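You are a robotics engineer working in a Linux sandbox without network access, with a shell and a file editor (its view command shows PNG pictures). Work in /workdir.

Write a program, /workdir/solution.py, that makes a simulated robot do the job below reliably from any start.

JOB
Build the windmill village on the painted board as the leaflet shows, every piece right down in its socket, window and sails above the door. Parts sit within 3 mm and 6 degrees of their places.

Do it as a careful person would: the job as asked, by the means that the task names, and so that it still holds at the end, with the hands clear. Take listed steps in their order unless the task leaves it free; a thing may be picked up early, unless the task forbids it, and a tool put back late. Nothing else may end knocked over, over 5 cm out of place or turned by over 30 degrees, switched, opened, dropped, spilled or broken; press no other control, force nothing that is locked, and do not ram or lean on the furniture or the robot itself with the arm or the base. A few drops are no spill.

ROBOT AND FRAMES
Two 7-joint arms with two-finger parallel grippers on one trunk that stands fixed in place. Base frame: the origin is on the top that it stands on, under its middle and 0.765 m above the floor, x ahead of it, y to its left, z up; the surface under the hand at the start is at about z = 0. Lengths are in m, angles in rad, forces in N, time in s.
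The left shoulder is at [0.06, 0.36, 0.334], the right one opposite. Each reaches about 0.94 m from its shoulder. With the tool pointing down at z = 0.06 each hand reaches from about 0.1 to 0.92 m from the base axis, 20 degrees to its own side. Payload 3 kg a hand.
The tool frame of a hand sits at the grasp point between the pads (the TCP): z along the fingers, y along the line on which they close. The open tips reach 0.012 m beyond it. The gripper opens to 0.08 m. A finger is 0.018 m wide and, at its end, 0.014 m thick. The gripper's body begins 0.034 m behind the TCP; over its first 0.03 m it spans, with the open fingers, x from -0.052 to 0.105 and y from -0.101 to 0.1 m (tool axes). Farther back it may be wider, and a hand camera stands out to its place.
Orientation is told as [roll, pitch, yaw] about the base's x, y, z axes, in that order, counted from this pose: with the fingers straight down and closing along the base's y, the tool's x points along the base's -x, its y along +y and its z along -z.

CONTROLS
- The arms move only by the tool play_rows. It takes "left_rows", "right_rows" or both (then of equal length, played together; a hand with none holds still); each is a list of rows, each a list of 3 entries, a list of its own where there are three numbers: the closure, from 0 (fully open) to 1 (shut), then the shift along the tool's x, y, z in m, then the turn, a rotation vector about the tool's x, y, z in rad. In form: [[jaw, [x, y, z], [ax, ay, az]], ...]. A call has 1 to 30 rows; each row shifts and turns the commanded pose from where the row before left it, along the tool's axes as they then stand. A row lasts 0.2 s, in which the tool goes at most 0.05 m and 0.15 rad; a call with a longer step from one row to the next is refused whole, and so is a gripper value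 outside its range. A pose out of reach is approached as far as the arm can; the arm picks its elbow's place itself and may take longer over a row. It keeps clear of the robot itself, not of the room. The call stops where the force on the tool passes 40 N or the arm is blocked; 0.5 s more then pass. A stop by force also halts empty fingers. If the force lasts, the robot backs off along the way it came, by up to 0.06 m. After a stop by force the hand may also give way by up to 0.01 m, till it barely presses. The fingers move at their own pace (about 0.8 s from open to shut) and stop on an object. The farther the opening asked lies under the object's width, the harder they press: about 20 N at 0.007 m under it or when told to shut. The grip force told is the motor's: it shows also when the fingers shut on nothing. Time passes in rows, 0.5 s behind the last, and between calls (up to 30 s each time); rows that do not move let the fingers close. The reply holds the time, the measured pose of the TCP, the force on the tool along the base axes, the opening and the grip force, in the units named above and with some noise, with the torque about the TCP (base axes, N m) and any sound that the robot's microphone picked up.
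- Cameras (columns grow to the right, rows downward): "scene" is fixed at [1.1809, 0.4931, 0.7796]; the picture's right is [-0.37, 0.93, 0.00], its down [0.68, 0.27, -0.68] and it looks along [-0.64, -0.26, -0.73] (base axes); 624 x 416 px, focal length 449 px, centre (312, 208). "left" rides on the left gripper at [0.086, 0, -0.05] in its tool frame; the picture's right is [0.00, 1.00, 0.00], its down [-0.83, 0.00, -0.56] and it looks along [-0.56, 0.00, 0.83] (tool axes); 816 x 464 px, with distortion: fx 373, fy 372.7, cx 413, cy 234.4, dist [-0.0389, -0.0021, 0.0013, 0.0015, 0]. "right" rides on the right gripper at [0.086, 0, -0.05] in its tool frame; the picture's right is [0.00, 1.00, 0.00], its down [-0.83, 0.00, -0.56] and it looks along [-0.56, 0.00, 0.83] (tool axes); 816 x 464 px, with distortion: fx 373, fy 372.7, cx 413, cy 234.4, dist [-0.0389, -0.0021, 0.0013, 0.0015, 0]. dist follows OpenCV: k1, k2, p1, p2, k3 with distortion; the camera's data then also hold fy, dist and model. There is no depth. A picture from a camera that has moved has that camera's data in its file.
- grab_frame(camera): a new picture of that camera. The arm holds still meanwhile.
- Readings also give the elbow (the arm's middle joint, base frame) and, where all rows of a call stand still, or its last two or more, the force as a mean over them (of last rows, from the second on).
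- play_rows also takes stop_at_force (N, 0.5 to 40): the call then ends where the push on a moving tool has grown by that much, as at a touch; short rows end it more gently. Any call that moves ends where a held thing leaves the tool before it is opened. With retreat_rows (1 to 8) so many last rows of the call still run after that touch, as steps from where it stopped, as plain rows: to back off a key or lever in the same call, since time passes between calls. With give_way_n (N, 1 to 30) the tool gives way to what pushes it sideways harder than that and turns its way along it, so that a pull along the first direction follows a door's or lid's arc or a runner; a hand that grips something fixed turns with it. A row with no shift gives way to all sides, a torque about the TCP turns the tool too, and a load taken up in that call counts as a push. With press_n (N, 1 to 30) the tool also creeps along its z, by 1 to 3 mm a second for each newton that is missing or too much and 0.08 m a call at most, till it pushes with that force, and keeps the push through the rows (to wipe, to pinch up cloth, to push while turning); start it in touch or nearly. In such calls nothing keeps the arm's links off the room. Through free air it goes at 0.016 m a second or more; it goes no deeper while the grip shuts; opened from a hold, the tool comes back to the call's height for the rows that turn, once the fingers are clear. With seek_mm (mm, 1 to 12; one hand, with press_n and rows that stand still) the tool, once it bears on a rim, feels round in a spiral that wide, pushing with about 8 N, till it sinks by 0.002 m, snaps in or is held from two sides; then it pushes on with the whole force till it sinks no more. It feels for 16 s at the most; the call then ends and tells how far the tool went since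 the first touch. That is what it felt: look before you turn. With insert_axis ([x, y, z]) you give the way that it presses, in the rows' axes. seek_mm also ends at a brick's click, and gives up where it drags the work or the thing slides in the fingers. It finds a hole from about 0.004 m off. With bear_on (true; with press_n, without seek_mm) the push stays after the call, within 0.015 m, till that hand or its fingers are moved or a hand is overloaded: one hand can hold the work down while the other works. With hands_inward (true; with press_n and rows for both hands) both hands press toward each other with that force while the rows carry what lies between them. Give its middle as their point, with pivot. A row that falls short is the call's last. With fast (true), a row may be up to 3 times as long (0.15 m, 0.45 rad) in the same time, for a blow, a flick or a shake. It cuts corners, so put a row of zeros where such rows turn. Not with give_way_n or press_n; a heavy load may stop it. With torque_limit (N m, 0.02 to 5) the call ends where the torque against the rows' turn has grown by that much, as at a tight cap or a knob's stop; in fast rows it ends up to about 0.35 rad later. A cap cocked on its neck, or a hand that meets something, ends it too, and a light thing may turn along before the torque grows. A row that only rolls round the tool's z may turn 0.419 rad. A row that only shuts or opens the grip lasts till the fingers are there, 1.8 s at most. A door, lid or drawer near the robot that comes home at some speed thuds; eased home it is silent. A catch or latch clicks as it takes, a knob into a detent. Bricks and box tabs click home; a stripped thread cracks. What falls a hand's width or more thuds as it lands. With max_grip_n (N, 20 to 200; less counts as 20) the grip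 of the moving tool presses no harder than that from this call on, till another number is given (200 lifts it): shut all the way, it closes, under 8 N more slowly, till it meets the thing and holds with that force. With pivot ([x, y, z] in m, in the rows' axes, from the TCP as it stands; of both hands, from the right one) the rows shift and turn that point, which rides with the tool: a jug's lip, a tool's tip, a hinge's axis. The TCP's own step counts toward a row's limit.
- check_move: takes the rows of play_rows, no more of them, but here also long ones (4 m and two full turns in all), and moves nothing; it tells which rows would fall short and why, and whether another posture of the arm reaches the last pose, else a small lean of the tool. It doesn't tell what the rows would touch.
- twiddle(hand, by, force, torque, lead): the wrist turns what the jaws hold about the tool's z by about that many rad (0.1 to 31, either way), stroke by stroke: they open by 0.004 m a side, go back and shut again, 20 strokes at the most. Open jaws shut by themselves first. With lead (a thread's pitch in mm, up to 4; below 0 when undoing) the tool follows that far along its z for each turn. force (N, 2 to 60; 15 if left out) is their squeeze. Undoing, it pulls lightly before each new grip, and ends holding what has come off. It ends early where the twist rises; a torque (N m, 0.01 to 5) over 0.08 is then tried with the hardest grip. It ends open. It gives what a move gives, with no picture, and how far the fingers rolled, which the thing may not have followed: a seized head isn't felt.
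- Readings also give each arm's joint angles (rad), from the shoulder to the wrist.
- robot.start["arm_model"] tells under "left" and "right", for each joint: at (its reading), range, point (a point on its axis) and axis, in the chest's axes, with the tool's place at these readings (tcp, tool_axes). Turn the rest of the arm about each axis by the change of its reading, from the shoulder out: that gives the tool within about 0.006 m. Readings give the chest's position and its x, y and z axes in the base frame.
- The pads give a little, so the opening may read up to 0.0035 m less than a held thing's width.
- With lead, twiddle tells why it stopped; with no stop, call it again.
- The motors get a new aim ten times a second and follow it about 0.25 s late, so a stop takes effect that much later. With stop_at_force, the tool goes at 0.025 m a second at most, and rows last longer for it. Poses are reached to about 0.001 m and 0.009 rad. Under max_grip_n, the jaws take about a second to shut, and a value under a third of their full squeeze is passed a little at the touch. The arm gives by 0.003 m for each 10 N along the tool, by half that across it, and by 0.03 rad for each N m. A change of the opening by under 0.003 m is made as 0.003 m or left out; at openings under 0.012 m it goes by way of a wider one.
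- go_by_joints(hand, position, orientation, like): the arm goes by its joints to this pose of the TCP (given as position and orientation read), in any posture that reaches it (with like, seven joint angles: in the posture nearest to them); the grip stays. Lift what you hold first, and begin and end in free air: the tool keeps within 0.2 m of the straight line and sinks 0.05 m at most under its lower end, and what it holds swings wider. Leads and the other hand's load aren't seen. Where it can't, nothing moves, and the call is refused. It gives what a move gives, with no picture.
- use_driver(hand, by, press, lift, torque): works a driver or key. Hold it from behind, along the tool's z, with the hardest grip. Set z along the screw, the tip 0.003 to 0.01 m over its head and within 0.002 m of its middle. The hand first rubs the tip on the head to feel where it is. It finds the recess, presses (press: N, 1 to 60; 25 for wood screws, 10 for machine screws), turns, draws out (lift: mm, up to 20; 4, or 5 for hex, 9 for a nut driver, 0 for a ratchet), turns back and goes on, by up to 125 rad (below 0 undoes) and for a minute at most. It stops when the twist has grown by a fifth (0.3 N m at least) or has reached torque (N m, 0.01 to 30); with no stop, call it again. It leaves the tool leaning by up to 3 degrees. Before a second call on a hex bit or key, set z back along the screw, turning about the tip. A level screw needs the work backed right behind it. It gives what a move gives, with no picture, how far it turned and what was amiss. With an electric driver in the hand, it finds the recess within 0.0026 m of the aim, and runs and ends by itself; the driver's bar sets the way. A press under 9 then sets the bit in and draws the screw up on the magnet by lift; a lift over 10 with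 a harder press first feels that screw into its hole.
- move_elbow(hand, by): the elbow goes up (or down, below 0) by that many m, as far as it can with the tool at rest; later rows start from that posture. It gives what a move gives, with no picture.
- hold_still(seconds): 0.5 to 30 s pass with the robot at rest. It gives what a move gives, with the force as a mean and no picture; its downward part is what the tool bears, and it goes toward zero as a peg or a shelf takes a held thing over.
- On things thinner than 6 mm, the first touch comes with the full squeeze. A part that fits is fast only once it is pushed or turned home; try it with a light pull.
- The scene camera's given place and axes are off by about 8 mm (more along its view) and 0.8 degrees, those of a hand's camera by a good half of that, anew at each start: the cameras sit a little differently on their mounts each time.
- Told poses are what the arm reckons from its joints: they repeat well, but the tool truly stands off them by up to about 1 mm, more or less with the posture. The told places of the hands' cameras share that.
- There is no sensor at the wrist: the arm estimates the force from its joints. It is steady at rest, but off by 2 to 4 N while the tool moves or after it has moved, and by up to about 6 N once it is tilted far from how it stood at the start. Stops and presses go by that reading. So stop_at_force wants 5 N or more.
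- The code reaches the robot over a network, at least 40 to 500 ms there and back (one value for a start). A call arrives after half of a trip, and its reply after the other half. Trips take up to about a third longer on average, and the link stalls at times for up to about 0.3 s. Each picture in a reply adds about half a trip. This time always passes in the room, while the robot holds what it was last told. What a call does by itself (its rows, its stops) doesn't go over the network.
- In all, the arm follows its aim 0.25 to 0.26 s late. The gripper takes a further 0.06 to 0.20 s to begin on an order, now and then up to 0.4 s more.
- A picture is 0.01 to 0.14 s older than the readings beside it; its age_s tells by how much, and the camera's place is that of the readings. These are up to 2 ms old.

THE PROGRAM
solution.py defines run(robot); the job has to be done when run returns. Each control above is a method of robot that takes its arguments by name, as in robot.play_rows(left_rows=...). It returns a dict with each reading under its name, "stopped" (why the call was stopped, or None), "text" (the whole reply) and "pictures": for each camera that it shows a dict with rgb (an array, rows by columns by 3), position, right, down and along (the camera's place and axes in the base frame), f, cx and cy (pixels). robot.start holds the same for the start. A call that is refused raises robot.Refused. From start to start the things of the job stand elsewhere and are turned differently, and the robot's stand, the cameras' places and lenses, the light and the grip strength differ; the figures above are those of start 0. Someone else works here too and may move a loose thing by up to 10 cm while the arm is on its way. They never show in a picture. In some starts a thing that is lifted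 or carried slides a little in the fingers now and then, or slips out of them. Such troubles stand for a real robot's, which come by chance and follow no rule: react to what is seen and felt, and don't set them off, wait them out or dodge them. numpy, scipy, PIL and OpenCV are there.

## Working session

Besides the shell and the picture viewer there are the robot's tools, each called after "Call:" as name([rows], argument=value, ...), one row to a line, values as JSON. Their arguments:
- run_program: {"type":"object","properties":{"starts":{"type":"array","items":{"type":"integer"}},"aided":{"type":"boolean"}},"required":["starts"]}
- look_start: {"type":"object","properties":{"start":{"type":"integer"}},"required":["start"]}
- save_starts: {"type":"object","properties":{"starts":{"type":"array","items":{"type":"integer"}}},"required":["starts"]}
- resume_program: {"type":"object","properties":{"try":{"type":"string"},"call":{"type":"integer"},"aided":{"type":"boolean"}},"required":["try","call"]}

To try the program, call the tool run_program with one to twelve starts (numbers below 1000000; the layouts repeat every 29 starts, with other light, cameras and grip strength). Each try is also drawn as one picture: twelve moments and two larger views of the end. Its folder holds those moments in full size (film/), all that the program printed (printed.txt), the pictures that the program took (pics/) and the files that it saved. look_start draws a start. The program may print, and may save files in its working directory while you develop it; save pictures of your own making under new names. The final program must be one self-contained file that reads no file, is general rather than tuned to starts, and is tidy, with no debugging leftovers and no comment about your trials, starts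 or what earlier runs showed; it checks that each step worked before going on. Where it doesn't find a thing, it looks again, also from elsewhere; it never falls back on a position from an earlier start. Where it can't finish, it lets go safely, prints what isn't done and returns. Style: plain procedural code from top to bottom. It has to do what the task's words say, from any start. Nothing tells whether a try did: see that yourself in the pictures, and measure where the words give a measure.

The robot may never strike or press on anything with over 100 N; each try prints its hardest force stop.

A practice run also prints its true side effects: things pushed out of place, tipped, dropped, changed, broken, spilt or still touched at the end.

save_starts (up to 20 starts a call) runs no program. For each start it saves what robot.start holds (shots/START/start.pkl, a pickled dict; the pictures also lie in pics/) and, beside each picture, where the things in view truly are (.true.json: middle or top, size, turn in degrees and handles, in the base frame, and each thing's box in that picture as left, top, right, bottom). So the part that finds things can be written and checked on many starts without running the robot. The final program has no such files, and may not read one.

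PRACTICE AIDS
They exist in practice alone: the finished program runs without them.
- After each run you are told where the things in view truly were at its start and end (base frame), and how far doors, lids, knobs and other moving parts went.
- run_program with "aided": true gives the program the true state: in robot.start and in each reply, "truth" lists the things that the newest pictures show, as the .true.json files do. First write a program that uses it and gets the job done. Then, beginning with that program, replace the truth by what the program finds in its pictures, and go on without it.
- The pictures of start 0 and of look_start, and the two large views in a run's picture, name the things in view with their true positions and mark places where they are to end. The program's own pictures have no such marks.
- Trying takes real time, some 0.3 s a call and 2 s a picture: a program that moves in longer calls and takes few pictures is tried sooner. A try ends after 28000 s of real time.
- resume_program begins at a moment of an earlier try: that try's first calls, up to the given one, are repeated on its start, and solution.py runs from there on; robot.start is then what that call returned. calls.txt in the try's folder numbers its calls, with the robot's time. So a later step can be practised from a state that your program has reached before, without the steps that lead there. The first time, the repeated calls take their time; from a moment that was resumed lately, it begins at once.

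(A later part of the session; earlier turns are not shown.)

```bash
cd /workdir && cat src/d_fit.py src/e_room.py
```

```text
# ---------------------------------------------------------------- pictures, and fitting a shape to them

def project(view, points):
    """Pixels and depths of base-frame points."""
    local = (points - view["pose"][:3, 3]) @ view["pose"][:3, :3]
    depth = np.maximum(local[..., 2], 1e-4)
    return local[..., :2] / depth[..., None] * view["lens"].diagonal()[:2] + view["lens"][:2, 2], depth


def rays(view, pixels):
    flat = (pixels - view["lens"][:2, 2]) / view["lens"].diagonal()[:2]
    return np.concatenate([flat, np.ones(flat.shape[:-1] + (1,))], -1) @ view["pose"][:3, :3].T


def within(view, pixels, border):
    return ((pixels > border) & (pixels < np.array(view["image"].shape[1::-1]) - 1 - border)).all(-1)


def sample(image, pixels):
    """The image at a two-dimensional table of pixel places."""
    return cv2.remap(image, pixels.astype(np.float32), None, cv2.INTER_LINEAR, borderMode=cv2.BORDER_REPLICATE)


def tint(rgb):
    """Colours as redness, blueness and brightness, on a log scale."""
    log = np.log(np.asarray(rgb, np.float32) + 12)
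    return np.stack([log[..., 0] - log[..., 1], log[..., 2] - log[..., 1], log[..., 1]], -1)


def likeness(seen, painted):
    """How well seen colours go with painted ones, from 0 to 1, allowing for light and shade."""
    off = (tint(seen) - tint(painted)) / np.float32([0.17, 0.22, 0.6])
    return np.exp(-0.5 * (off ** 2).sum(-1))


def hidden_by(shape, T, eye, points):
    """Which points a shape at pose T hides from the eye."""
    back = inv(T)
    eye, points = carry(back, eye), carry(back, points)
    middle = shape["corners"].mean(0)
    way = unit(points - eye)
    near = norm(np.cross(way, middle - eye), axis=1) < norm(shape["corners"] - middle, axis=1).max()
    planes = shape["planes"]
    slope = way[near].astype(np.float32) @ planes[:, :3].T
    slope[slope == 0] = 1e-9
    crossing = -(planes[:, :3] @ eye + planes[:, 3]).astype(np.float32) / slope
    enters = np.maximum.reduceat(np.where(slope < 0, crossing, 0), shape["first"], axis=1)
    leaves = np.minimum.reduceat(np.where(slope > 0, crossing, 9), shape["first"], axis=1)
    hidden = np.zeros(len(points), bool)
    hidden[near] = (np.minimum(leaves, norm(points[near] - eye, axis=1)[:, None]) - enters > 0.15 * MM).any(1)
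    return hidden


def in_sight(view, points, blockers):
    seen = within(view, project(view, points)[0], 4)
    for shape, T in blockers + view["fingers"]:
        seen[seen] = ~hidden_by(shape, T, view["pose"][:3, 3], points[seen])
    return seen


def outline(view, shape, T, others, count):
    """Samples of the silhouette and the sharp edges that a view shows of a shape at pose T."""
    rims = shape["rims"]
    to_eye = unit(carry(inv(T), view["pose"][:3, 3]) - rims[:, 0])
    facing = np.einsum("nkj,nj->nk", rims[:, 2:4], to_eye)
    border = facing[:, 0] * facing[:, 1] < 0
    sharp = (facing.min(1) > 0.15) & ((rims[:, 2] * rims[:, 3]).sum(1) < 0.75)
    chosen = at_most(np.flatnonzero(border | sharp), 2 * count)
    chosen = at_most(chosen[in_sight(view, carry(T, rims[chosen, 0]), [(shape, T)] + others)], count)
    return rims[chosen], border[chosen]


def edge_marks(view, rims, border, T, reach):
    """Across each outline sample, the likeliest image edges within reach (pixels), with their weights."""
    points = carry(T, rims[:, 0])
    pixels = project(view, points)[0]
    along = unit(project(view, points + 1e-4 * rims[:, 1] @ T[:3, :3].T)[0] - pixels)
    across = along[:, ::-1] * (1, -1)
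    outward = project(view, points + 1e-4 * (rims[:, 2] + rims[:, 3]) @ T[:3, :3].T)[0] - pixels
    across[(across * outward).sum(1) < 0] *= -1
    steps = np.arange(-reach - 2, reach + 2.1, 0.5)
    line = pixels[:, None] + steps[:, None] * across[:, None]
    strip = sum(sample(view["image"], line + k * along[:, None]).astype(np.float32) for k in (-2, -1, 0, 1, 2)) / 5
    strip *= view["gain"]
    slope = norm(strip[:, 5:-3] - strip[:, 3:-5], axis=2) / np.sqrt(strip[:, 4:-4].mean((1, 2)) + 20)[:, None]
    weight = slope ** 2 / (slope ** 2 + 0.5 ** 2) * np.sqrt(slope / (slope.max(1, keepdims=True) + 1e-6))
    inner, outer = likeness(strip[:, 1:-7], rims[:, None, 4]), likeness(strip[:, 8:], rims[:, None, 4])
    weight *= np.where(border[:, None], (0.3 + 0.7 * np.sqrt(inner)) * (1 - 0.5 * outer), 0.6)
    left, mid, right = slope[:, :-2], slope[:, 1:-1], slope[:, 2:]
    weight = weight[:, 1:-1] * ((mid > left) & (mid >= right))
    offset = steps[5:-5] + np.clip(0.25 * (right - left) / np.maximum(2 * mid - left - right, 1e-6), -0.25, 0.25)
    best = np.argsort(-weight, axis=1)[:, :4]
    return {"view": view, "points": rims[:, 0], "border": border, "pixels": pixels, "across": across,
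            "offset": np.take_along_axis(offset, best, 1), "weight": np.take_along_axis(weight, best, 1)}


def belief(T, frame, shifts, angles):
    """A pose that is expected, with its spreads (mm, degrees) along and about the axes of a frame."""
    return {"pose": T, "frame": frame, "spread": np.r_[np.ones(3) * shifts * MM, np.ones(3) * angles * DEG]}


def loose_belief(shape, T, shifts=5, angles=10):
    return belief(T, shift(carry(T, shape["middle"])), shifts, angles)


def departure(prior, T):
    """How far a pose lies from an expected one, in the belief's frame."""
    change = inv(prior["frame"]) @ T @ inv(prior["pose"]) @ prior["frame"]
    return np.r_[change[:3, 3], turn_of(change)]


def fit_edges(shape, T, views, prior, others=(), reaches=(10, 5, 3)):
    """Moves a shape until its outline lies on the edges in all views: (pose, share of outline found).

    With several views each may slide by a fraction of a pixel, as the told camera poses are not exact."""
    frame, count = prior["frame"], len(views)
    slack = np.zeros(1 + 2 * count)
    stiffness = 1 / np.r_[prior["spread"], 0.3, np.full(2 * count, 0.7 if count > 1 else 0.01)] ** 2
    found = [np.zeros(1)]
    for reach in reaches:
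        outlines = [outline(view, shape, T, list(others), 260) for view in views]
        marks = [(k, edge_marks(views[k], *seen, T, reach)) for k, seen in enumerate(outlines) if len(seen[0]) > 12]
        if not marks:
            return T, 0.0
        for blur in np.geomspace(reach / 2, max(0.6, reach / 6), 6):
            normal = np.diag(stiffness)
            pull = -stiffness * np.r_[departure(prior, T), slack]
            found = []
            for k, mark in marks:
                view, across = mark["view"], mark["across"]
                points = carry(T, mark["points"])
                pixels, depth = project(view, points)
                now = ((pixels + slack[1 + 2 * k:3 + 2 * k] - mark["pixels"]) * across).sum(1) + slack[0] * mark["border"]
                gap = mark["offset"] - now[:, None]
                share = mark["weight"] * np.exp(-0.5 * (gap / blur) ** 2)
                share /= share.sum(1, keepdims=True) + 0.15
                gain = np.c_[across * view["lens"][0, 0], -((pixels - view["lens"][:2, 2]) * across).sum(1)]
                gain = gain / depth[:, None] @ view["pose"][:3, :3].T @ frame[:3, :3]
                rows = np.zeros((len(points), len(pull)))
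                rows[:, :3], rows[:, 3:6] = gain, np.cross(carry(inv(frame), points), gain)
                rows[:, 6], rows[:, 7 + 2 * k:9 + 2 * k] = mark["border"], across
                normal += rows.T @ (rows * share.sum(1)[:, None]) / (2.5 * blur) ** 2
                pull += rows.T @ (share * gap).sum(1) / (2.5 * blur) ** 2
                found.append((np.minimum(1, mark["weight"] / 0.25) * np.exp(-0.5 * (gap / 1.0) ** 2)).max(1))
            step = np.linalg.solve(normal, pull)
            T = frame @ motion(step) @ inv(frame) @ T
            slack += step[6:]
    return T, float(np.concatenate(found).mean())


def colour_match(shape, T, views, others=(), only=None):
    """How well the skin in sight has its paint's colour: (mean likeness, samples seen)."""
    chosen = np.arange(400) if only is None else np.flatnonzero((shape["colours"] == COLOURS[only]).all(1))[:40]
    points, normals = carry(T, shape["points"][chosen]), shape["normals"][chosen] @ T[:3, :3].T
    scores = [np.zeros(0)]
    for view in views:
        seen = (unit(view["pose"][:3, 3] - points) * normals).sum(1) > 0.25
        seen[seen] = in_sight(view, points[seen], [(shape, T)] + list(others))
        if seen.any():
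            rgb = sample(view["image"], project(view, points[seen])[0][None])[0] * view["gain"]
            scores.append(likeness(rgb, shape["colours"][chosen][seen]))
    scores = np.concatenate(scores)
    return scores.sum() / max(1, len(scores)), len(scores)


# ---------------------------------------------------------------- keeping clear of things

def crust(hulls, spacing):
    """Points on the faces and edges of convex hulls."""
    solids = [solid(hull) for hull in hulls]
    edges = [np.linspace(a, b, int(norm(b - a) / spacing) + 2) for s in solids for a, b, _, _ in s["edges"]]
    points = np.vstack([s["corners"] for s in solids] + edges + [skin_points(s, spacing)[:, :3] for s in solids])
    return points[thin_out(points, spacing)]


HAND_HULLS = [np.vstack([box((-19, 19), (-98, 98), (-34,)), box((-21, 21), (-103, 103), (-45, -110))]),
              box((-52, -28), (-17, 17), (-46, -86)), lathe([(34, -88), (45, -112), (45, -150)], 12),
              slab([(86, -47), (107, -66), (90, -87), (68, -68)], (-18, 18)),
              slab([(20, -86), (20, -100), (80, -80), (76, -68)], (-7, 7)), box((-28, 28), (-96, 96), (-112, -150))]
FINGER_HULLS = [box((-9, 9), (0, 14.5), (12, -9)),
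                np.vstack([box((-9, 9), (2, 15), (-9,)), box((-10.5, 10.5), (6, 27), (-24, -34))])]
HAND_FINE, HAND_COARSE = crust(HAND_HULLS, 8 * MM), crust(HAND_HULLS, 15 * MM)
FINGER_FINE, FINGER_COARSE = crust(FINGER_HULLS, 4 * MM), crust(FINGER_HULLS, 12 * MM)
FINGER = joined([solid(hull) for hull in FINGER_HULLS])
POST_BALLS = np.array([(0, 0, 0.03, 0.06), (-0.02, 0, 0.1, 0.09)] + [(0, 0, z, 0.045) for z in np.arange(0.2, 0.9, 0.06)])


def both_fingers(points, opening):
    """One finger's points as both fingers', for one opening or for an array of them."""
    moved = points + np.multiply.outer(opening / 2, Y)[..., None, :]
    return np.concatenate([moved, moved * (1, -1, 1)], -2)


def relief(points, cell, spreads, floor=0.0):
    """A height map of points, in layers that are widened by so many cells."""
    corner = points[:, :2].min(0) - (max(spreads) + 2) * cell
    cells = ((points[:, :2] - corner) / cell).astype(int)
    heights = np.full(cells.max(0) + max(spreads) + 3, floor, np.float32)
    np.maximum.at(heights, tuple(cells.T), points[:, 2].astype(np.float32))
    discs = [(np.hypot(*np.mgrid[-n:n + 1, -n:n + 1]) < n + 0.5).astype(np.uint8) for n in spreads]
    return {"corner": corner, "cell": cell, "layers": [cv2.dilate(heights, disc) for disc in discs]}


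def above(heights, layer, points):
    """How high points lie over a layer of a height map."""
    grid = heights["layers"][layer]
    i, j = (np.clip(((points[..., k] - heights["corner"][k]) / heights["cell"]).astype(int), 0, grid.shape[k] - 1)
            for k in (0, 1))
    return points[..., 2] - grid[i, j]


def surroundings(job, without=None):
    """Height maps of all that is known to be on the table, but for one piece."""
    points = [job["clutter"], job["tall"], carry(job["board"], BOARD_POINTS)]
    points += [carry(T, job["kit"][name]["points"]) for name, T in job["poses"].items() if name != without]
    points = np.vstack(points)
    return {"fine": relief(points, 2 * MM, (1, 3, 6)), "coarse": relief(points, 10 * MM, (2, 5, 8))}


def joints_of(job, hand):
    return np.array(job["reading"][hand + "_joint angles"])


def gap_to_balls(points, middles, radii):
    """For stacks of points and of balls, the distance from each point to the nearest ball."""
    squares = ((points ** 2).sum(-1)[..., None] + (middles ** 2).sum(-1)[..., None, :]
               - 2 * points @ np.swapaxes(middles, -1, -2))
    return (np.sqrt(np.maximum(squares, 0)) - radii).min(-1)


def gap_to_robot(job, hand, points):
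    """The distance from points to the pedestals of both arms, to the post and to the other arm."""
    other = HANDS[hand == "left"]
    frames = link_frames(other, joints_of(job, other))
    on_hand = [(0, -0.07, -0.07), (0, 0.07, -0.07), (0, 0, -0.04), (0.07, 0, -0.07)]
    middles = np.vstack([arm_balls(frames), carry(frames[6], on_hand), POST_BALLS[:, :3]])
    gap = gap_to_balls(points, middles, np.r_[ARM_BALLS[:, 4], [0.07] * 4, POST_BALLS[:, 3]] + 0.02)
    for shoulder in SHOULDER.values():
        pedestal = np.interp(points[..., 2], (0, 0.14, 0.33, 0.4), (0.076, 0.057, 0.057, -0.1))
        gap = np.minimum(gap, norm(points[..., :2] - shoulder[:2], axis=-1) - pedestal)
    return gap


def arm_gap(job, hand, joints, room, carried):
    """For a stack of postures, the least gap between the arm and the room, or the robot and itself."""
    frames = link_frames(hand, joints)
    balls, radii = arm_balls(frames), ARM_BALLS[:, 4]
    points = carry(frames[:, 6], carried)
    gaps = [above(room["coarse"], k, balls[:, 4:]) - np.sqrt(np.maximum(0, radii[4:] ** 2 - aside ** 2))
            for k, aside in enumerate((0, 0.015, 0.045))]
    gaps += [gap_to_robot(job, hand, balls[:, 5:]) - radii[5:], gap_to_robot(job, hand, points),
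             gap_to_balls(points, balls[:, :12], radii[:12]),
             gap_to_balls(balls[:, 11:], balls[:, :4], radii[:4]) - radii[11:]]
    return np.hstack(gaps).min(1)


def carried_points(job, hand):
    """Points that cover the hand, its fingers and what it holds, in the tool's frame."""
    points = [HAND_COARSE, both_fingers(FINGER_COARSE, np.float64(job["reading"][hand + "_width"]))]
    if job["held"] and job["held"]["hand"] == hand:
        skin = job["kit"][job["held"]["name"]]["points"]
        points.append(carry(job["held"]["pose"], skin[thin_out(skin, 10 * MM)]))
    return np.vstack(points)


def in_free_air(tools, room, carried):
    return above(room["fine"], 2, carry(tools, carried)).min(-1) > 0.012


def best_posture(job, hand, tools, costs, room, near=None, carried=HAND_COARSE, gap=0.025):
    """The cheapest clear posture for any of the tool poses: (index of the pose, joints), or None."""
    index, joints = postures(hand, tools)
    cost = np.asarray(costs)[index] + strain(joints)
    cost += 0.2 * norm(joints - joints_of(job, hand), axis=1) if near is None else 3 * norm(joints - near, axis=1)
    order = np.argsort(cost)[:3000]
    for first in range(0, len(order), 60):
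        batch = order[first:first + 60]
        clear = batch[arm_gap(job, hand, joints[batch], room, carried) > gap]
        if len(clear):
            return index[clear[0]], joints[clear[0]]
    return None


def leg_is_clear(job, hand, start, end, room, carried):
    joints = np.linspace(start, end, int(norm(end - start) / 0.03) + 3)[1:-1]
    return (in_free_air(tool_at(hand, joints), room, carried).all()
            and arm_gap(job, hand, joints[::2], room, carried).min() > 0.012)


def route(job, hand, goal, room, detour):
    """Postures that lead to the goal through free air, each in a straight line of joints from the last."""
    start, carried = joints_of(job, hand), carried_points(job, hand)
    if not detour and leg_is_clear(job, hand, start, goal, room, carried):
        return [goal]
    stops = []
    for joints, rise in itertools.product((start, goal), (0.05, 0.12, 0.22)):
        T = tool_at(hand, joints)
        outward = unit((T[:3, 3] - SHOULDER[hand]) * (1, 1, 0))
        raised = np.array([shift(rise * (Z + k * outward)) @ T for k in (0, -0.5, 0.5)])
        found = best_posture(job, hand, raised, (0, 0.2, 0.2), room, joints, carried)
        if found:
            stops.append(found[1])
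    for round_ in range(5):
        shares = job["chance"].random((24, 1))
        random = start + shares * (goal - start) + job["chance"].normal(0, 0.15 + 0.12 * round_, (24, 7))
        random += job["chance"].random((24, 1)) * ((0, -0.2, 0, 2.0, 0, 1.3, 0) - random) * (0, 1, 0.5, 1, 0, 1, 0)
        random = np.clip(random, JOINT_LOW + 0.1, JOINT_HIGH - 0.1)
        tools = tool_at(hand, random)
        good = in_free_air(tools, room, carried) & (arm_gap(job, hand, random, room, carried) > 0.03)
        stops += list(random[good & (tools[:, 2, 3] < 0.65) & (tools[:, 0, 3] > 0)])
        nodes = np.array([start, goal] + stops)
        lengths = norm(nodes[:, None] - nodes, axis=2) + 0.2
        queue = [(lengths[0, k] + lengths[k, 1], [0, k]) for k in range(2, len(nodes))]
        reached = {0}
        while queue:
            queue.sort(reverse=True)
            estimate, path = queue.pop()
            last = path[-1]
            if last in reached or not leg_is_clear(job, hand, nodes[path[-2]], nodes[last], room, carried):
                continue
            if last == 1:
                return list(nodes[path[1:]])
            reached.add(last)
            queue += [(estimate - lengths[last, 1] + lengths[last, k] + lengths[k, 1], path + [k])
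                      for k in range(len(nodes)) if k not in reached]
    return None
```

```bash
cd /workdir && cat src/f_move.py src/g_board.py src/h_stereo.py dev/e4.py dev/dbg.py
```

```text
# ---------------------------------------------------------------- moving the arms and taking pictures

def tool_pose(job, hand):
    axes = Rotation.from_euler("xyz", job["reading"][hand + "_orientation"]).as_matrix() @ FINGERS_DOWN
    return pose(axes, job["reading"][hand + "_position"])


def rows_between(start, end, opening, step):
    twist, way = turn_of(inv(start) @ end), end[:3, 3] - start[:3, 3]
    count = max(1, int(np.ceil(max(norm(way) / step, norm(twist) / 0.1))))
    return [[float(1 - opening / OPEN), ((start @ turn(twist * k / count))[:3, :3].T @ way / count).tolist(),
             (twist / count).tolist()] for k in range(count)]


def glide(job, hand, target, step=0.02, **options):
    """Moves the tool in a straight line; False if it was stopped or fell short."""
    rows = rows_between(job["aim"][hand], target, job["opening"][hand], step)
    for first in range(0, len(rows), 30):
        job["reading"] = job["robot"].play_rows(**{hand + "_rows": rows[first:first + 30]}, **options)
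        if job["reading"]["stopped"]:
            break
    got = tool_pose(job, hand)
    arrived = not job["reading"]["stopped"] and norm(got[:3, 3] - target[:3, 3]) < 5 * MM
    way = unit(target[:3, 3] - job["aim"][hand][:3, 3])
    on_line = shift(way * (way @ (got[:3, 3] - target[:3, 3]))) @ target
    astray = norm(on_line[:3, 3] - got[:3, 3]) > 3 * MM or norm(turn_of(inv(got) @ target)) > 0.03
    job["aim"][hand] = target if arrived else got if astray else on_line
    return arrived


def settle(job, hand, target):
    """Brings the tool to a pose, then takes out most of what the joints' friction has left of the way."""
    arrived = glide(job, hand, target, 0.01)
    for _ in range(3):
        miss = target[:3, 3] - tool_pose(job, hand)[:3, 3]
        if not arrived or norm(miss) < 0.45 * MM:
            break
        arrived = glide(job, hand, shift(0.6 * miss) @ job["aim"][hand])
    return arrived


def set_jaws(job, hand, opening, **options):
    job["opening"][hand] = float(np.clip(opening, 0, OPEN))
    rows = rows_between(np.eye(4), np.eye(4), job["opening"][hand], 1) * 2
    job["reading"] = job["robot"].play_rows(**{hand + "_rows": rows}, **options)
    return job["reading"][hand + "_width"]


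def swing(job, hand, goal, splits=4):
    """Moves by the joints, in parts that keep the tool close to a straight line."""
    start, T = joints_of(job, hand), tool_at(hand, goal)
    track = tool_at(hand, np.linspace(start, goal, 15))[:, :3, 3]
    bulge = norm(track - np.linspace(track[0], track[-1], 15), axis=1).max()
    sag = min(track[0, 2], track[-1, 2]) - track[:, 2].min()
    if splits and (bulge > 0.1 or sag > 0.02 or abs(goal - start).max() > 2.2):
        return swing(job, hand, (start + goal) / 2, splits - 1) and swing(job, hand, goal, splits - 1)
    angles = Rotation.from_matrix(T[:3, :3] @ FINGERS_DOWN).as_euler("xyz")
    try:
        job["reading"] = job["robot"].go_by_joints(hand=hand, position=T[:3, 3].tolist(),
                                                   orientation=angles.tolist(), like=goal.tolist())
    except job["robot"].Refused:
        return False
    job["aim"][hand] = tool_pose(job, hand) if job["reading"]["stopped"] else T
    return not job["reading"]["stopped"]


def rise_clear(job, hand, room):
    """Lifts the tool straight up until it and its load are in free air."""
    rises = np.arange(0, 0.3, 0.01)
    tools = np.array([shift(rise * Z) @ job["aim"][hand] for rise in rises])
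    first = in_free_air(tools, room, carried_points(job, hand)).argmax()
    if first:
        glide(job, hand, shift(0.01 * Z) @ tools[first])


def travel(job, hand, goal, room):
    rise_clear(job, hand, room)
    for attempt in range(3):
        stops = route(job, hand, goal, room, attempt > 0)
        if stops is None:
            return False
        if all(swing(job, hand, joints) for joints in stops):
            return True
    return False


def park(job, hand):
    """Folds an arm up over its pedestal, turned away from the work where there is room."""
    room = surroundings(job)
    for away in (1.0, 0.6, 0.3, 0.0, -0.4):
        joints = np.array([-away, -0.85, 0, 2.4, 0, 1.6, 0])
        clear = arm_gap(job, hand, joints[None], room, HAND_COARSE)[0] > 0.03
        roomy = above(room["coarse"], 2, carry(tool_at(hand, joints), HAND_COARSE)).min() > 0.08
        if clear and roomy and travel(job, hand, joints, room):
            return


def take_turn(job, hand):
    """Lets this hand work, with the other one out of its way."""
    if job["working"] != hand:
        job["working"] = hand
        park(job, HANDS[hand == "left"])


def view_of(picture, mount=np.eye(4)):
    lens = np.array([[picture["f"], 0, picture["cx"]], [0, picture.get("fy", picture["f"]), picture["cy"]], [0, 0, 1.0]])
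    axes = Rotation.from_matrix(np.array([picture["right"], picture["down"], picture["along"]]).T).as_matrix()
    image = cv2.undistort(np.asarray(picture["rgb"], np.uint8), lens, np.array(picture.get("dist", np.zeros(5)), float))
    return {"image": image, "lens": lens, "pose": pose(axes, picture["position"]) @ mount,
            "gain": np.ones(3, np.float32), "fingers": []}


def snap(job, hand):
    """A picture from a hand's camera, taken with the arm at rest."""
    job["reading"] = job["robot"].hold_still(seconds=0.5)
    view = view_of(job["robot"].grab_frame(camera=hand)["pictures"][hand], job["mount"].get(hand, np.eye(4)))
    view["tool"] = tool_pose(job, hand)
    view["gain"] = job["gain"].get(hand, view["gain"])
    half = shift(Y * (job["reading"][hand + "_width"] / 2 - 0.5 * MM))
    view["fingers"] = [(FINGER, view["tool"] @ turn(Z * a) @ half) for a in (0, np.pi)]
    return view


def bearing(azimuth, elevation):
    """The way that a camera looks, for a compass angle and an angle below the horizon (degrees)."""
    return turns(2, azimuth * DEG) @ turns(1, elevation * DEG) @ X


def bearings(elevations, every=45):
    return [bearing(a, e) for e in elevations for a in range(0, 360 if e < 90 else 1, every)]


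def camera_poses(target, ways, distances, rolls=range(0, 360, 30)):
    poses = []
    for way, distance, roll in itertools.product(ways, distances, rolls):
        right = unit(np.cross(Z, way + 1e-6 * X))
        poses.append(pose(np.c_[right, np.cross(way, right), way], target - distance * way) @ turn(Z * roll * DEG))
    return np.array(poses)


def bring_camera(job, hand, cameras, costs, room):
    """Takes the hand's camera to the cheapest of these poses that the arm can get to."""
    tools = cameras @ inv(job["camera"][hand] @ job["mount"].get(hand, np.eye(4)))
    points = carry(tools, carried_points(job, hand))
    usable = (above(room["coarse"], 0, points).min(1) > 0.025) & (norm(tools[:, :3, 3] - SHOULDER[hand], axis=1) < 0.93)
    for _ in range(3):
        found = best_posture(job, hand, tools[usable], np.asarray(costs)[usable], room, gap=0.035)
        if found is None:
            return False
        if travel(job, hand, found[1], room):
            return True
        usable[np.flatnonzero(usable)[found[0]]] = False
    return False


# ---------------------------------------------------------------- the board (mm; origin amid its top, the door toward -y)

BOARD_HALF = np.array([125, 95])
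BOARD_HEIGHT = 18.7 * MM
BOARD_POINTS = box(np.arange(-125, 126, 2.5), np.arange(-95, 96, 2.5), (0,)) * MM
PIXEL = 0.5 * MM


def polygon(x, y, apothem, sides):
    return lathe([(apothem / np.cos(np.pi / sides), 0)], sides, np.arange(sides) + 0.5)[:, :2] + (x, y)


def oblong(x, y, half_x, half_y):
    return np.array([(-1, -1), (1, -1), (1, 1), (-1, 1)]) * (half_x, half_y) + (x, y)


SOCKETS = [polygon(-45, 40, 29.6, 16), oblong(-45, 10, 9.6, 9.6), polygon(-83, -48, 16.6, 12),
           polygon(-103, 66, 4.3, 8), polygon(22, 68, 4.3, 8), polygon(95, 50, 4.3, 8),
           oblong(-108, -48, 3.5, 3.5), oblong(-58, -48, 3.5, 3.5), oblong(34, -45, 6.6, 12.6), oblong(82, -45, 6.6, 12.6),
           np.array([(-23.6, -10.6), (12.2, -10.6), (23.6, -4.4), (23.6, 4.4), (12.2, 10.6), (-23.6, 10.6)]) + (-11, -50)]


def board_mask(outlines, pixel):
    """Outlines on the board, filled in on a picture of it from above."""
    size = np.rint(2 * BOARD_HALF * MM / pixel).astype(int)
    canvas = np.zeros(size[::-1] * 5, np.uint8)
    for corners in outlines:
        fine = (corners * (1, -1) + BOARD_HALF) * MM / pixel * 5 - 0.5
        cv2.fillPoly(canvas, [np.rint(fine * 16).astype(np.int32)], 1, shift=4)
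    return cv2.resize(canvas.astype(np.float32), tuple(size), interpolation=cv2.INTER_AREA)


def plane_to_image(view, plane):
    return view["lens"] @ (inv(view["pose"]) @ plane)[:3, [0, 1, 3]]


def chart_to_plane(half, pixel):
    return np.array([[pixel, 0, pixel / 2 - half[0]], [0, -pixel, half[1] - pixel / 2], [0, 0, 1]])


def from_above(view, plane, half, pixel):
    """The view redrawn as a plan of a plane."""
    size = tuple(np.rint(2 * np.asarray(half) / pixel).astype(int))
    return cv2.warpPerspective(view["image"], plane_to_image(view, plane) @ chart_to_plane(half, pixel), size,
                               flags=cv2.WARP_INVERSE_MAP | cv2.INTER_LINEAR)


def spot_board(view, around, radius):
    """Searches a view for the board's sockets, river and lavender: (pose, score)."""
    pixel = 2.5 * MM
    sketch = np.float32([165, 180, 100])
    for outlines, colour in ((SOCKETS, (60, 45, 40)), ([oblong(54, 0, 8, 95)], (120, 185, 225)),
                             ([oblong(98, y, 23, 4) for y in (6, -6, -18, -70, -82)], (145, 120, 220))):
        share = board_mask(outlines, pixel)[..., None]
        sketch = sketch * (1 - share) + np.float32(colour) * share
    weights = np.float32([2, 2, 1])
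    sketch = cv2.GaussianBlur(tint(sketch) * weights, (0, 0), 1)
    best = (None, -1)
    for yaw in range(0, 360, 4):
        plane = shift((*around[:2], BOARD_HEIGHT)) @ turn(Z * yaw * DEG)
        chart = cv2.GaussianBlur(tint(from_above(view, plane, (radius, radius), pixel)) * weights, (0, 0), 1)
        chart += np.indices(chart.shape).sum(0) % 2 * np.float32(0.05)
        _, score, _, corner = cv2.minMaxLoc(cv2.matchTemplate(chart, sketch, cv2.TM_CCOEFF_NORMED))
        if score > best[1]:
            middle = (np.array(corner) * pixel + BOARD_HALF * MM - radius) * (1, -1)
            best = (plane @ shift((*middle, 0)), score)
    return best


def board_chart(view, board, margin=0):
    chart = from_above(view, board, BOARD_HALF * MM + margin * PIXEL, PIXEL)
    return cv2.cvtColor(chart, cv2.COLOR_RGB2GRAY).astype(np.float32)


def match_paint(paint, view, board, reach):
    """Finds patches of the board's paint in a view: (their places on the board, their pixels)."""
    chart = board_chart(view, board, reach)
    pairs = []
    for y, x in itertools.product(range(0, paint.shape[0] - 24, 19), range(0, paint.shape[1] - 24, 19)):
        patch = paint[y:y + 25, x:x + 25]
        scores = cv2.matchTemplate(chart[y:y + 25 + 2 * reach, x:x + 25 + 2 * reach], patch, cv2.TM_CCOEFF_NORMED)
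        _, top, _, (a, b) = cv2.minMaxLoc(scores)
        if 0.7 < top < 1.001 and 0 < min(a, b) and max(a, b) < 2 * reach and patch.std() > 5:
            before, after = np.array([scores[b, a - 1], scores[b - 1, a]]), np.array([scores[b, a + 1], scores[b + 1, a]])
            peak = (a - reach, b - reach) + (after - before) / (2 * (2 * top - after - before) + 1e-9)
            pairs.append([(x + 12, y + 12, 1), (x + 12 + peak[0], y + 12 + peak[1], 1)])
    pairs = np.reshape(pairs, (-1, 2, 3)) @ chart_to_plane(BOARD_HALF * MM, PIXEL).T * (1, 1, 0)
    return pairs[:, 0], project(view, carry(board, pairs[:, 1]))[0]


def board_seen(job, view, reach=14):
    """The board's pose as one view shows it, or None if it is not about where it was."""
    places, pixels = match_paint(job["paint"], view, job["board"], reach)

    def misses(x):
        return project(view, carry(job["board"] @ motion(x * MM), places))[0] - pixels

    if len(places) < 14:
        return None
    x = np.zeros(6)
    for scale in (4, 0.5):
        x = least_squares(lambda x: np.r_[misses(x).ravel(), x * (0.02, 0.02, 0.3, 0.15, 0.15, 0.002)], x,
                          loss="cauchy", f_scale=scale).x
    agreeing = (norm(misses(x), axis=1) < 1.2).sum()
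    return job["board"] @ motion(x * MM) if agreeing >= max(14, 0.4 * len(places)) else None


def level(T):
    """The pose with its tilt taken out."""
    return shift(T[:3, 3]) @ turn(Z * np.arctan2(T[1, 0], T[0, 0]))


def solve_mount(views, board):
    """How the camera sits off its told place, from views of the board: (that offset, each view's pose, the board)."""
    paint = board_chart(views[0], board)
    matches = [match_paint(paint, view, board, 44) for view in views[1:]]
    firsts = [project(views[0], carry(board, places))[0] for places, _ in matches]

    def cameras(x):
        return [dict(view, pose=view["pose"] @ motion(x[:6] * MM) @ motion(own * MM))
                for view, own in zip(views, np.pad(x[7:], (0, 7 + 6 * len(views) - len(x))).reshape(-1, 6))]

    def misses(x):
        first, *rest = cameras(x)
        eye = first["pose"][:3, 3]
        ways = [rays(first, pixels) for pixels in firsts]
        return np.vstack([project(view, eye + way / way[:, 2:] * (board[2, 3] + x[6] * MM - eye[2]))[0] - match[1]
                          for view, way, match in zip(rest, ways, matches)])

    if sum(len(places) > 40 for places, _ in matches) < 3:
        return None
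    x = np.zeros(7)
    for scale in (8, 1):
        x = least_squares(lambda x: np.r_[misses(x).ravel(), 0.05 * x], x, loss="cauchy", f_scale=scale).x
    x = np.r_[x, np.zeros(6 * len(views))]
    stiffness = np.r_[[0.1] * 6, 2, [3.3, 3.3, 3.3, 0.7, 0.7, 0.7] * len(views)]
    for limit in (2.5, 0.7):
        good = norm(misses(x), axis=1) < limit
        x = least_squares(lambda x: np.r_[misses(x)[good].ravel() / 0.3, stiffness * x], x).x
    return (motion(x[:6] * MM), cameras(x), shift(Z * x[6] * MM) @ board) if good.sum() > 150 else None


def learn_board(job, views, board):
    """Sets the board's pose from its sockets' outlines and keeps a plan of its paint."""
    mask = board_mask(SOCKETS, PIXEL)
    to_plane = chart_to_plane(BOARD_HALF * MM, PIXEL)
    for blur in (8, 2, 1):
        chart = np.median([c / np.median(c) for c in (board_chart(view, board) + 1 for view in views)], axis=0)
        dark = np.clip((0.75 - chart) / 0.3, 0, 1) * board_mask([oblong(-6, 5, 113, 82)], PIXEL)
        warp = cv2.findTransformECC(cv2.GaussianBlur(mask, (0, 0), blur), cv2.GaussianBlur(dark, (0, 0), blur),
                                    np.eye(2, 3, dtype=np.float32), cv2.MOTION_EUCLIDEAN, (3, 60, 1e-6))[1]
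        flat = to_plane @ np.vstack([warp, Z]) @ inv(to_plane)
        board = board @ shift((*flat[:2, 2], 0)) @ turn(Z * np.arctan2(flat[1, 0], flat[0, 0]))
    job["board"] = board
    job["paint"] = 170 * np.median([c / np.median(c) for c in (board_chart(view, board) + 1 for view in views)], axis=0)


def calibrate(job, hand):
    """Looks at the board from several sides to learn how the hand's camera sits and how it tints colours."""
    room = surroundings(job)
    cameras = camera_poses(job["board"][:3, 3], bearings((55, 72, 90)), (0.24, 0.32, 0.4))
    far = 10 * (norm(cameras[:, :3, 3] - job["board"][:3, 3], axis=1) - 0.24)
    views = []
    for _ in range(7):
        costs = far + 8 * (1 + cameras[:, 2, 2])
        if views:
            traces = np.einsum("nij,kij->nk", cameras[:, :3, :3], np.array([view["pose"][:3, :3] for view in views]))
            costs = far - 4 * np.minimum(1.2, np.arccos(np.clip((traces.max(1) - 1) / 2, -1, 1)))
        if bring_camera(job, hand, cameras, costs, room):
            views.append(snap(job, hand))
    if len(views) < 4:
        return False
    board, score = spot_board(views[0], job["board"][:3, 3], 0.27)
    solved = solve_mount(views, board) if score > 0.3 else None
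    if solved is None:
        return False
    job["mount"][hand], views, board = solved
    if "paint" not in job:
        learn_board(job, views, spot_board(views[0], board[:3, 3], 0.18)[0] @ shift(Z * (board[2, 3] - BOARD_HEIGHT)))
    lawn = np.median([from_above(view, board, BOARD_HALF * MM, 2 * MM) for view in views], axis=(0, 1, 2))
    job["gain"][hand] = np.float32((178, 190, 118) / lawn)
    return True


def make_ready(job, hand):
    take_turn(job, hand)
    return hand in job["mount"] or calibrate(job, hand) or calibrate(job, hand)


# ---------------------------------------------------------------- depth from several pictures

def finger_mask(view):
    mask = np.zeros(view["image"].shape[:2], np.uint8)
    for shape, T in view["fingers"]:
        cv2.fillConvexPoly(mask, cv2.convexHull(project(view, carry(T, shape["corners"]))[0].astype(np.int32)), 1)
    return cv2.dilate(mask, np.ones((15, 15), np.uint8)) > 0


def sweep(views, planes):
    """Coloured points where the other views agree with the first on one of the evenly spaced planes."""
    first = views[0]
    free = [np.pad(~finger_mask(view)[4:-4, 4:-4], 4).astype(np.float32) for view in views]
    logs = [np.log(cv2.GaussianBlur(view["image"].astype(np.float32), (0, 0), 0.7) + 20) for view in views]
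    details = [np.dstack([log - cv2.GaussianBlur(log, (0, 0), 2), mask]) * mask[..., None] for log, mask in zip(logs, free)]

    def window(product):
        return cv2.blur(cv2.transform(product, np.float32([[1, 1, 1, 0]])), (5, 5))

    own = window(details[0] ** 2) + 1e-5
    best, choice = np.zeros_like(own), np.zeros(own.shape, int)
    for k, plane in enumerate(planes):
        total, count = 0, 0
        for view, detail in zip(views[1:], details[1:]):
            warped = cv2.warpPerspective(detail, plane_to_image(view, plane) @ inv(plane_to_image(first, plane)),
                                         own.shape[::-1], flags=cv2.WARP_INVERSE_MAP | cv2.INTER_LINEAR)
            total = total + 2 * window(warped * details[0]) / (own + window(warped * warped))
            count = count + warped[..., 3]
        score = cv2.blur(total / np.maximum(count, 2.6), (3, 3))
        choice[score > best] = k
        best = np.maximum(best, score)
    sure = (best > 0.58) & (choice > 0) & (choice < len(planes) - 1) & (free[0] > 0)
    kept = cv2.filterSpeckles((choice * sure).astype(np.int16), 0, 25, 1)[0]
    rows, columns = np.nonzero(kept)
    ways, eye, hit = rays(first, np.c_[columns, rows]), first["pose"][:3, 3], np.array(planes)[choice[rows, columns]]
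    lengths = ((hit[:, :3, 3] - eye) * hit[:, :3, 2]).sum(1) / (ways * hit[:, :3, 2]).sum(1)
    return np.c_[eye + ways * lengths[:, None], first["image"][rows, columns] * first["gain"]]


def cross_of_views(job, hand, room, aside):
    """A picture from where the camera is, and one from a little way to each side."""
    views = [snap(job, hand)]
    middle, joints = job["aim"][hand], joints_of(job, hand)
    for way in (X, Y, -X, -Y):
        tools = np.array([shift(views[0]["pose"][:3, :3] @ way * aside * share) @ middle for share in (1, 0.6, -0.5)])
        free = in_free_air(tools, room, carried_points(job, hand))
        found = best_posture(job, hand, tools[free], np.array([0, 2, 4])[free], room, joints)
        if found and travel(job, hand, found[1], room):
            views.append(snap(job, hand))
    return views


def off_robot(job, hand, cloud):
    """The part of a cloud that is not the robot itself."""
    return cloud[gap_to_robot(job, hand, cloud[:, :3]) > 0.012]


def note_tall_things(job, points):
    """Keeps points of things that stand high over the table, thickened for safety."""
    points = points[thin_out(points, 6 * MM)]
    points = points[cKDTree(points).query_ball_point(points, 0.02, return_length=True) > 7]
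    thick = (points[:, None] + box((-0.008, 0, 0.008), (-0.008, 0, 0.008), (0.008,))).reshape(-1, 3)
    job["tall"] = np.vstack([job["tall"], thick[thin_out(thick, 4 * MM)]])


def look_around(job, hand):
    """From high over the board, maps what stands behind and beside it."""
    unknown = box(np.arange(0.2, 1.1, 0.01), np.arange(-0.7, 0.7, 0.01), (0.27,))
    room = surroundings(dict(job, tall=unknown))
    yaw = np.arctan2(job["board"][1, 0], job["board"][0, 0]) / DEG
    seen = False
    for azimuth in (130, 60):
        ways = [bearing(yaw + azimuth + a, e) for a in (-10, 0, 10) for e in (25, 35)]
        eyes = carry(job["board"], box((0, 0.1), (-0.1, 0), (0.38, 0.44)))
        cameras = np.vstack([camera_poses(eye, ways, (0,)) for eye in eyes])
        if bring_camera(job, hand, cameras, -3 * cameras[:, 2, 2], room):
            views = cross_of_views(job, hand, room, 0.03)
            cloud = sweep(views, [views[0]["pose"] @ shift(Z / nearness) for nearness in np.arange(0.1, 7, 0.06)])[:, :3]
            near = norm(cloud[:, :2] - job["board"][:2, 3], axis=1) < 0.65
            note_tall_things(job, off_robot(job, hand, cloud[near & (cloud[:, 2] > 0.15)]))
            seen = True
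    return seen


def nearer_hand(point):
    """The left hand, unless the point lies on the right and far from it."""
    return HANDS[int(norm(point - SHOULDER["left"]) > norm(point - SHOULDER["right"]))]


def scan(job, hand, target):
    """Views of the table round a point from above, and the coloured points that they give; or None."""
    room = surroundings(job)
    cameras = camera_poses(target, bearings((60, 70, 80, 90)), (0.3, 0.35))
    costs = 20 * (1 + cameras[:, 2, 2]) + 15 * norm(cameras[:, :3, 3] - target, axis=1)
    if not bring_camera(job, hand, cameras, costs, room):
        return None
    views = cross_of_views(job, hand, room, 0.035)
    height = views[0]["pose"][2, 3]
    cloud = sweep(views, [shift(Z * (height - 1 / nearness))
                          for nearness in np.linspace(1 / (height + 0.012), 1 / (height - 0.14), 130)])
    cloud = cloud[norm(cloud[:, :2] - target[:2], axis=1) < 0.27]
    return views, off_robot(job, hand, cloud[thin_out(cloud[:, :3], 1.5 * MM)])


def run(robot):
    import time,pickle
    np.set_printoptions(precision=2,suppress=True,linewidth=200)
    t=time.time()
    job = {"robot": robot, "reading": robot.start, "chance": np.random.default_rng(0), "working": None, "held": None,
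           "mount": {}, "gain": {}, "poses": {}, "clutter": np.zeros((0, 3)), "tall": np.zeros((0, 3)),
           "opening": dict.fromkeys(HANDS, OPEN)}
    job["aim"] = {hand: tool_pose(job, hand) for hand in HANDS}
    job["camera"] = {hand: inv(job["aim"][hand]) @ view_of(robot.start["pictures"][hand])["pose"] for hand in HANDS}
    job["board"],score=spot_board(view_of(robot.start["pictures"]["scene"]),(0.55,0),0.55)
    for hand in HANDS:
        glide(job,hand,shift(Z*(0.38-job['aim'][hand][2,3]))@job['aim'][hand])
    print(look_around(job,'left'),len(job['tall']),round(time.time()-t))
    scans=[]
    spots=carry(job['board'],box((-.27,0,.29),(-.2,-.04),(0,)))
    for p in sorted(spots,key=nearer_hand):
        h=nearer_hand(p)
        ok=make_ready(job,h); s=scan(job,h,p); print(h[0],ok,s and len(s[0]),round(time.time()-t),end='; ')
        if s: scans.append(s)
    print({h:np.r_[m[:3,3],turn_of(m)]*1000 for h,m in job['mount'].items()},job['board'][:3,3]*1000,job['gain'])
    del job['robot']
    pickle.dump((job,scans),open('scan.pkl','wb'))
import glob,pickle,time,sys,os
for f in sorted(glob.glob('/workdir/src/*.py')): exec(compile(open(f).read(),f,'exec'))
np.set_printoptions(precision=2, suppress=True, linewidth=170)
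from off import sheet, grid
def overlay(view,items,centre=None,size=370,radius=None,text=''):
    shape,T=items[0]
    c,d=project(view,carry(T,shape['middle']) if centre is None else centre)
    r=(radius or shape['radius'])*1.1*view['lens'][0,0]/d;k=size/(2*r)
    A=np.array([[k,0,size/2-k*c[0]],[0,k,size/2-k*c[1]]])
    if view['pose'][2,1]>0: A=np.array([[-1,0,size],[0,-1,size]])@np.vstack([A,[0,0,1]])
    im=cv2.warpAffine(np.ascontiguousarray(view['image'][:,:,::-1]),A,(size,size),flags=cv2.INTER_CUBIC)
    for (shape,T),col in zip(items,[(0,255,0),(255,0,255),(255,255,0),(0,255,255)]*5):
        rims,b=outline(view,shape,T,[],500)
        for p,bb in zip(project(view,carry(T,rims[:,0]))[0]@A[:,:2].T+A[:,2],b):
            cv2.circle(im,(int(p[0]*16),int(p[1]*16)),14,col,-1,cv2.LINE_AA,4)
    for cc,t in (((0,0,0),3),((255,255,255),1)): cv2.putText(im,text,(3,14),0,.45,cc,t)
    return im
```

```bash
cd /workdir && cat runs/008_start7/printed.txt; cut -c1-220 runs/008_start7/calls.txt | head -70; cat dev/off.py; cat tab.py
```

```text
True 37850 40
l False None 126; l False None 212; r True 5 270; r True 5 288; r True 5 308; r True 5 325; {'right': array([ 1.26,  2.87, -0.73, -0.94, -7.88,  5.95])} [ 591.53 -150.51   18.75] {'right': array([1.03, 1.15, 1.15], dtype=float32)}
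1 3.7 s play_rows
2 5.9 s play_rows
3 9.8 s go_by_joints
4 11.2 s hold_still
5 11.5 s grab_frame
6 13.2 s go_by_joints
7 14.6 s hold_still
8 14.9 s grab_frame
9 16.4 s go_by_joints
10 17.8 s hold_still
11 18.1 s grab_frame
12 19.9 s go_by_joints
13 21.2 s hold_still
14 21.6 s grab_frame
15 23.1 s go_by_joints
16 24.5 s hold_still
17 24.8 s grab_frame
18 31.6 s go_by_joints
19 32.9 s hold_still
20 33.3 s grab_frame
21 34.6 s go_by_joints
22 35.9 s hold_still
23 36.3 s grab_frame
24 37.8 s go_by_joints
25 39.1 s hold_still
26 39.5 s grab_frame
27 41.0 s go_by_joints
28 42.4 s hold_still
29 42.7 s grab_frame
30 44.1 s go_by_joints
31 45.5 s hold_still
32 45.8 s grab_frame
33 50.0 s go_by_joints
34 82.2 s go_by_joints
35 84.2 s go_by_joints
36 85.6 s hold_still
37 85.9 s grab_frame
38 88.4 s go_by_joints
39 89.8 s hold_still
40 90.1 s grab_frame
41 94.2 s go_by_joints
42 95.6 s hold_still
43 95.9 s grab_frame
44 100.5 s go_by_joints
45 101.9 s hold_still
46 102.2 s grab_frame
47 108.4 s go_by_joints
48 109.8 s hold_still
49 110.1 s grab_frame
50 111.6 s go_by_joints
51 113.0 s hold_still
52 113.3 s grab_frame
53 115.0 s go_by_joints
54 116.3 s hold_still
55 116.7 s grab_frame
56 118.3 s go_by_joints
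57 119.7 s hold_still
58 120.0 s grab_frame
59 121.5 s go_by_joints
60 122.9 s hold_still
61 123.2 s grab_frame
62 128.9 s go_by_joints
63 130.3 s hold_still
64 130.6 s grab_frame
65 132.0 s go_by_joints
66 133.4 s hold_still
67 133.7 s grab_frame
68 135.5 s go_by_joints
69 136.9 s hold_still
70 137.2 s grab_frame
import numpy as np, pickle, cv2, time
from scipy.spatial.transform import Rotation as Rot
from scipy.optimize import least_squares
np.set_printoptions(precision=2, suppress=True, linewidth=160)
def pose(R,p):
    T=np.eye(4);T[:3,:3]=R;T[:3,3]=p;return T
def se3(v): return pose(Rot.from_rotvec(v[3:6]).as_matrix(),v[:3])
def log(T): return np.r_[T[:3,3],Rot.from_matrix(T[:3,:3]).as_rotvec()]
inv=np.linalg.inv
def ap(T,P): return np.asarray(P)@T[:3,:3].T+T[:3,3]
def load(s):
    p=list(s['pictures'].values())[0]
    R=Rot.from_matrix(np.array([p['right'],p['down'],p['along']]).T).as_matrix()
    K=np.array([[p['f'],0,p['cx']],[0,p.get('fy',p['f']),p['cy']],[0,0,1]])
    im=cv2.undistort(p['rgb'],K,np.array(p['dist'])) if 'dist' in p else p['rgb']
    return dict(T=pose(R,p['position']),K=K,im=im,tag=s.get('tag'),read=s.get('read'))
def proj(v,P,T=None,K=None):
    c=ap(inv(v['T'] if T is None else T),P); K=v['K'] if K is None else K
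    return c[...,:2]/c[...,2:]*K[[0,1],[0,1]]+K[:2,2]
def ray(v,uv,T=None,K=None):
    T=v['T'] if T is None else T; K=v['K'] if K is None else K
    uv=np.asarray(uv,float)
    return np.concatenate([(uv-K[:2,2])/K[[0,1],[0,1]],np.ones(uv.shape[:-1]+(1,))],-1)@T[:3,:3].T
def hom(v,F,x0,y0,px):
    M=inv(v['T'])@F
    return v['K']@M[:3,[0,1,3]]@np.array([[px,0,x0],[0,-px,y0],[0,0,1]])
def ortho(v,F,x0,x1,y0,y1,px):
    return cv2.warpPerspective(v['im'],hom(v,F,x0,y1,px),(int(round((x1-x0)/px))+1,int(round((y1-y0)/px))+1),flags=cv2.WARP_INVERSE_MAP|cv2.INTER_CUBIC)
def grid(im,x0,y1,px,step=5,lab=10):
    im=np.ascontiguousarray(im[:,:,::-1]); h,w=im.shape[:2]; o=im.copy()
    for x in range(-300,300,step):
        u=int(round((x/1000-x0)/px))
        if 0<=u<w:
            cv2.line(o,(u,0),(u,h),(255,255,0) if x%lab==0 else (255,0,0),1)
    for y in range(-300,300,step):
        u=int(round((y1-y/1000)/px))
        if 0<=u<h: cv2.line(o,(0,u),(w,u),(255,255,0) if y%lab==0 else (255,0,0),1)
    im=cv2.addWeighted(im,.7,o,.3,0)
    for x in range(-300,300,lab):
        u=int(round((x/1000-x0)/px));v=int(round((y1-x/1000)/px))
        for c,t in (((0,0,0),3),((255,255,255),1)):
            cv2.putText(im,str(x),(u-8,10),0,.38,c,t);cv2.putText(im,str(x),(0,v+4),0,.38,c,t)
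    return im
def sheet(ims,n,path='/workdir/v/a.png'):
    h=max(i.shape[0] for i in ims);w=max(i.shape[1] for i in ims)
    ims=[np.pad(i,((0,h-i.shape[0]),(0,w-i.shape[1]),(0,0))) for i in ims]
    while len(ims)%n: ims.append(ims[0]*0)
    cv2.imwrite(path,np.vstack([np.hstack(ims[i:i+n]) for i in range(0,len(ims),n)]))
def Rz(a): return Rot.from_euler('z',a,degrees=True).as_matrix()
def Rx(a): return Rot.from_euler('x',a,degrees=True).as_matrix()
def Ry(a): return Rot.from_euler('y',a,degrees=True).as_matrix()
import json,glob,os
S=sorted(int(s) for s in os.listdir('shots'))
T={}
for s in S:
    for f in glob.glob(f'shots/{s}/pics/*.true.json'):
        for t in json.load(open(f))['things']:
            n=t['name']
            if 'tray' in n: n+=' near' if t['centre'][0]<.5 else ' far'
            T.setdefault(n,{})[s]=t
for n in T:
    print('==',n, {tuple(t['size']) for t in T[n].values()}, {k for t in T[n].values() for k in t})
    last=None
    for s,t in T[n].items():
        r=(t['centre'],t['yaw'],t['tilt'],t['foot_top_z'])
        if r!=last: print(s,*[int(round(v*1000)) for v in t['centre']],'y',int(t['yaw']),'t',t['tilt'],end=' | ')
        last=r
    print()
```

View /workdir/runs/008_start7/film.png

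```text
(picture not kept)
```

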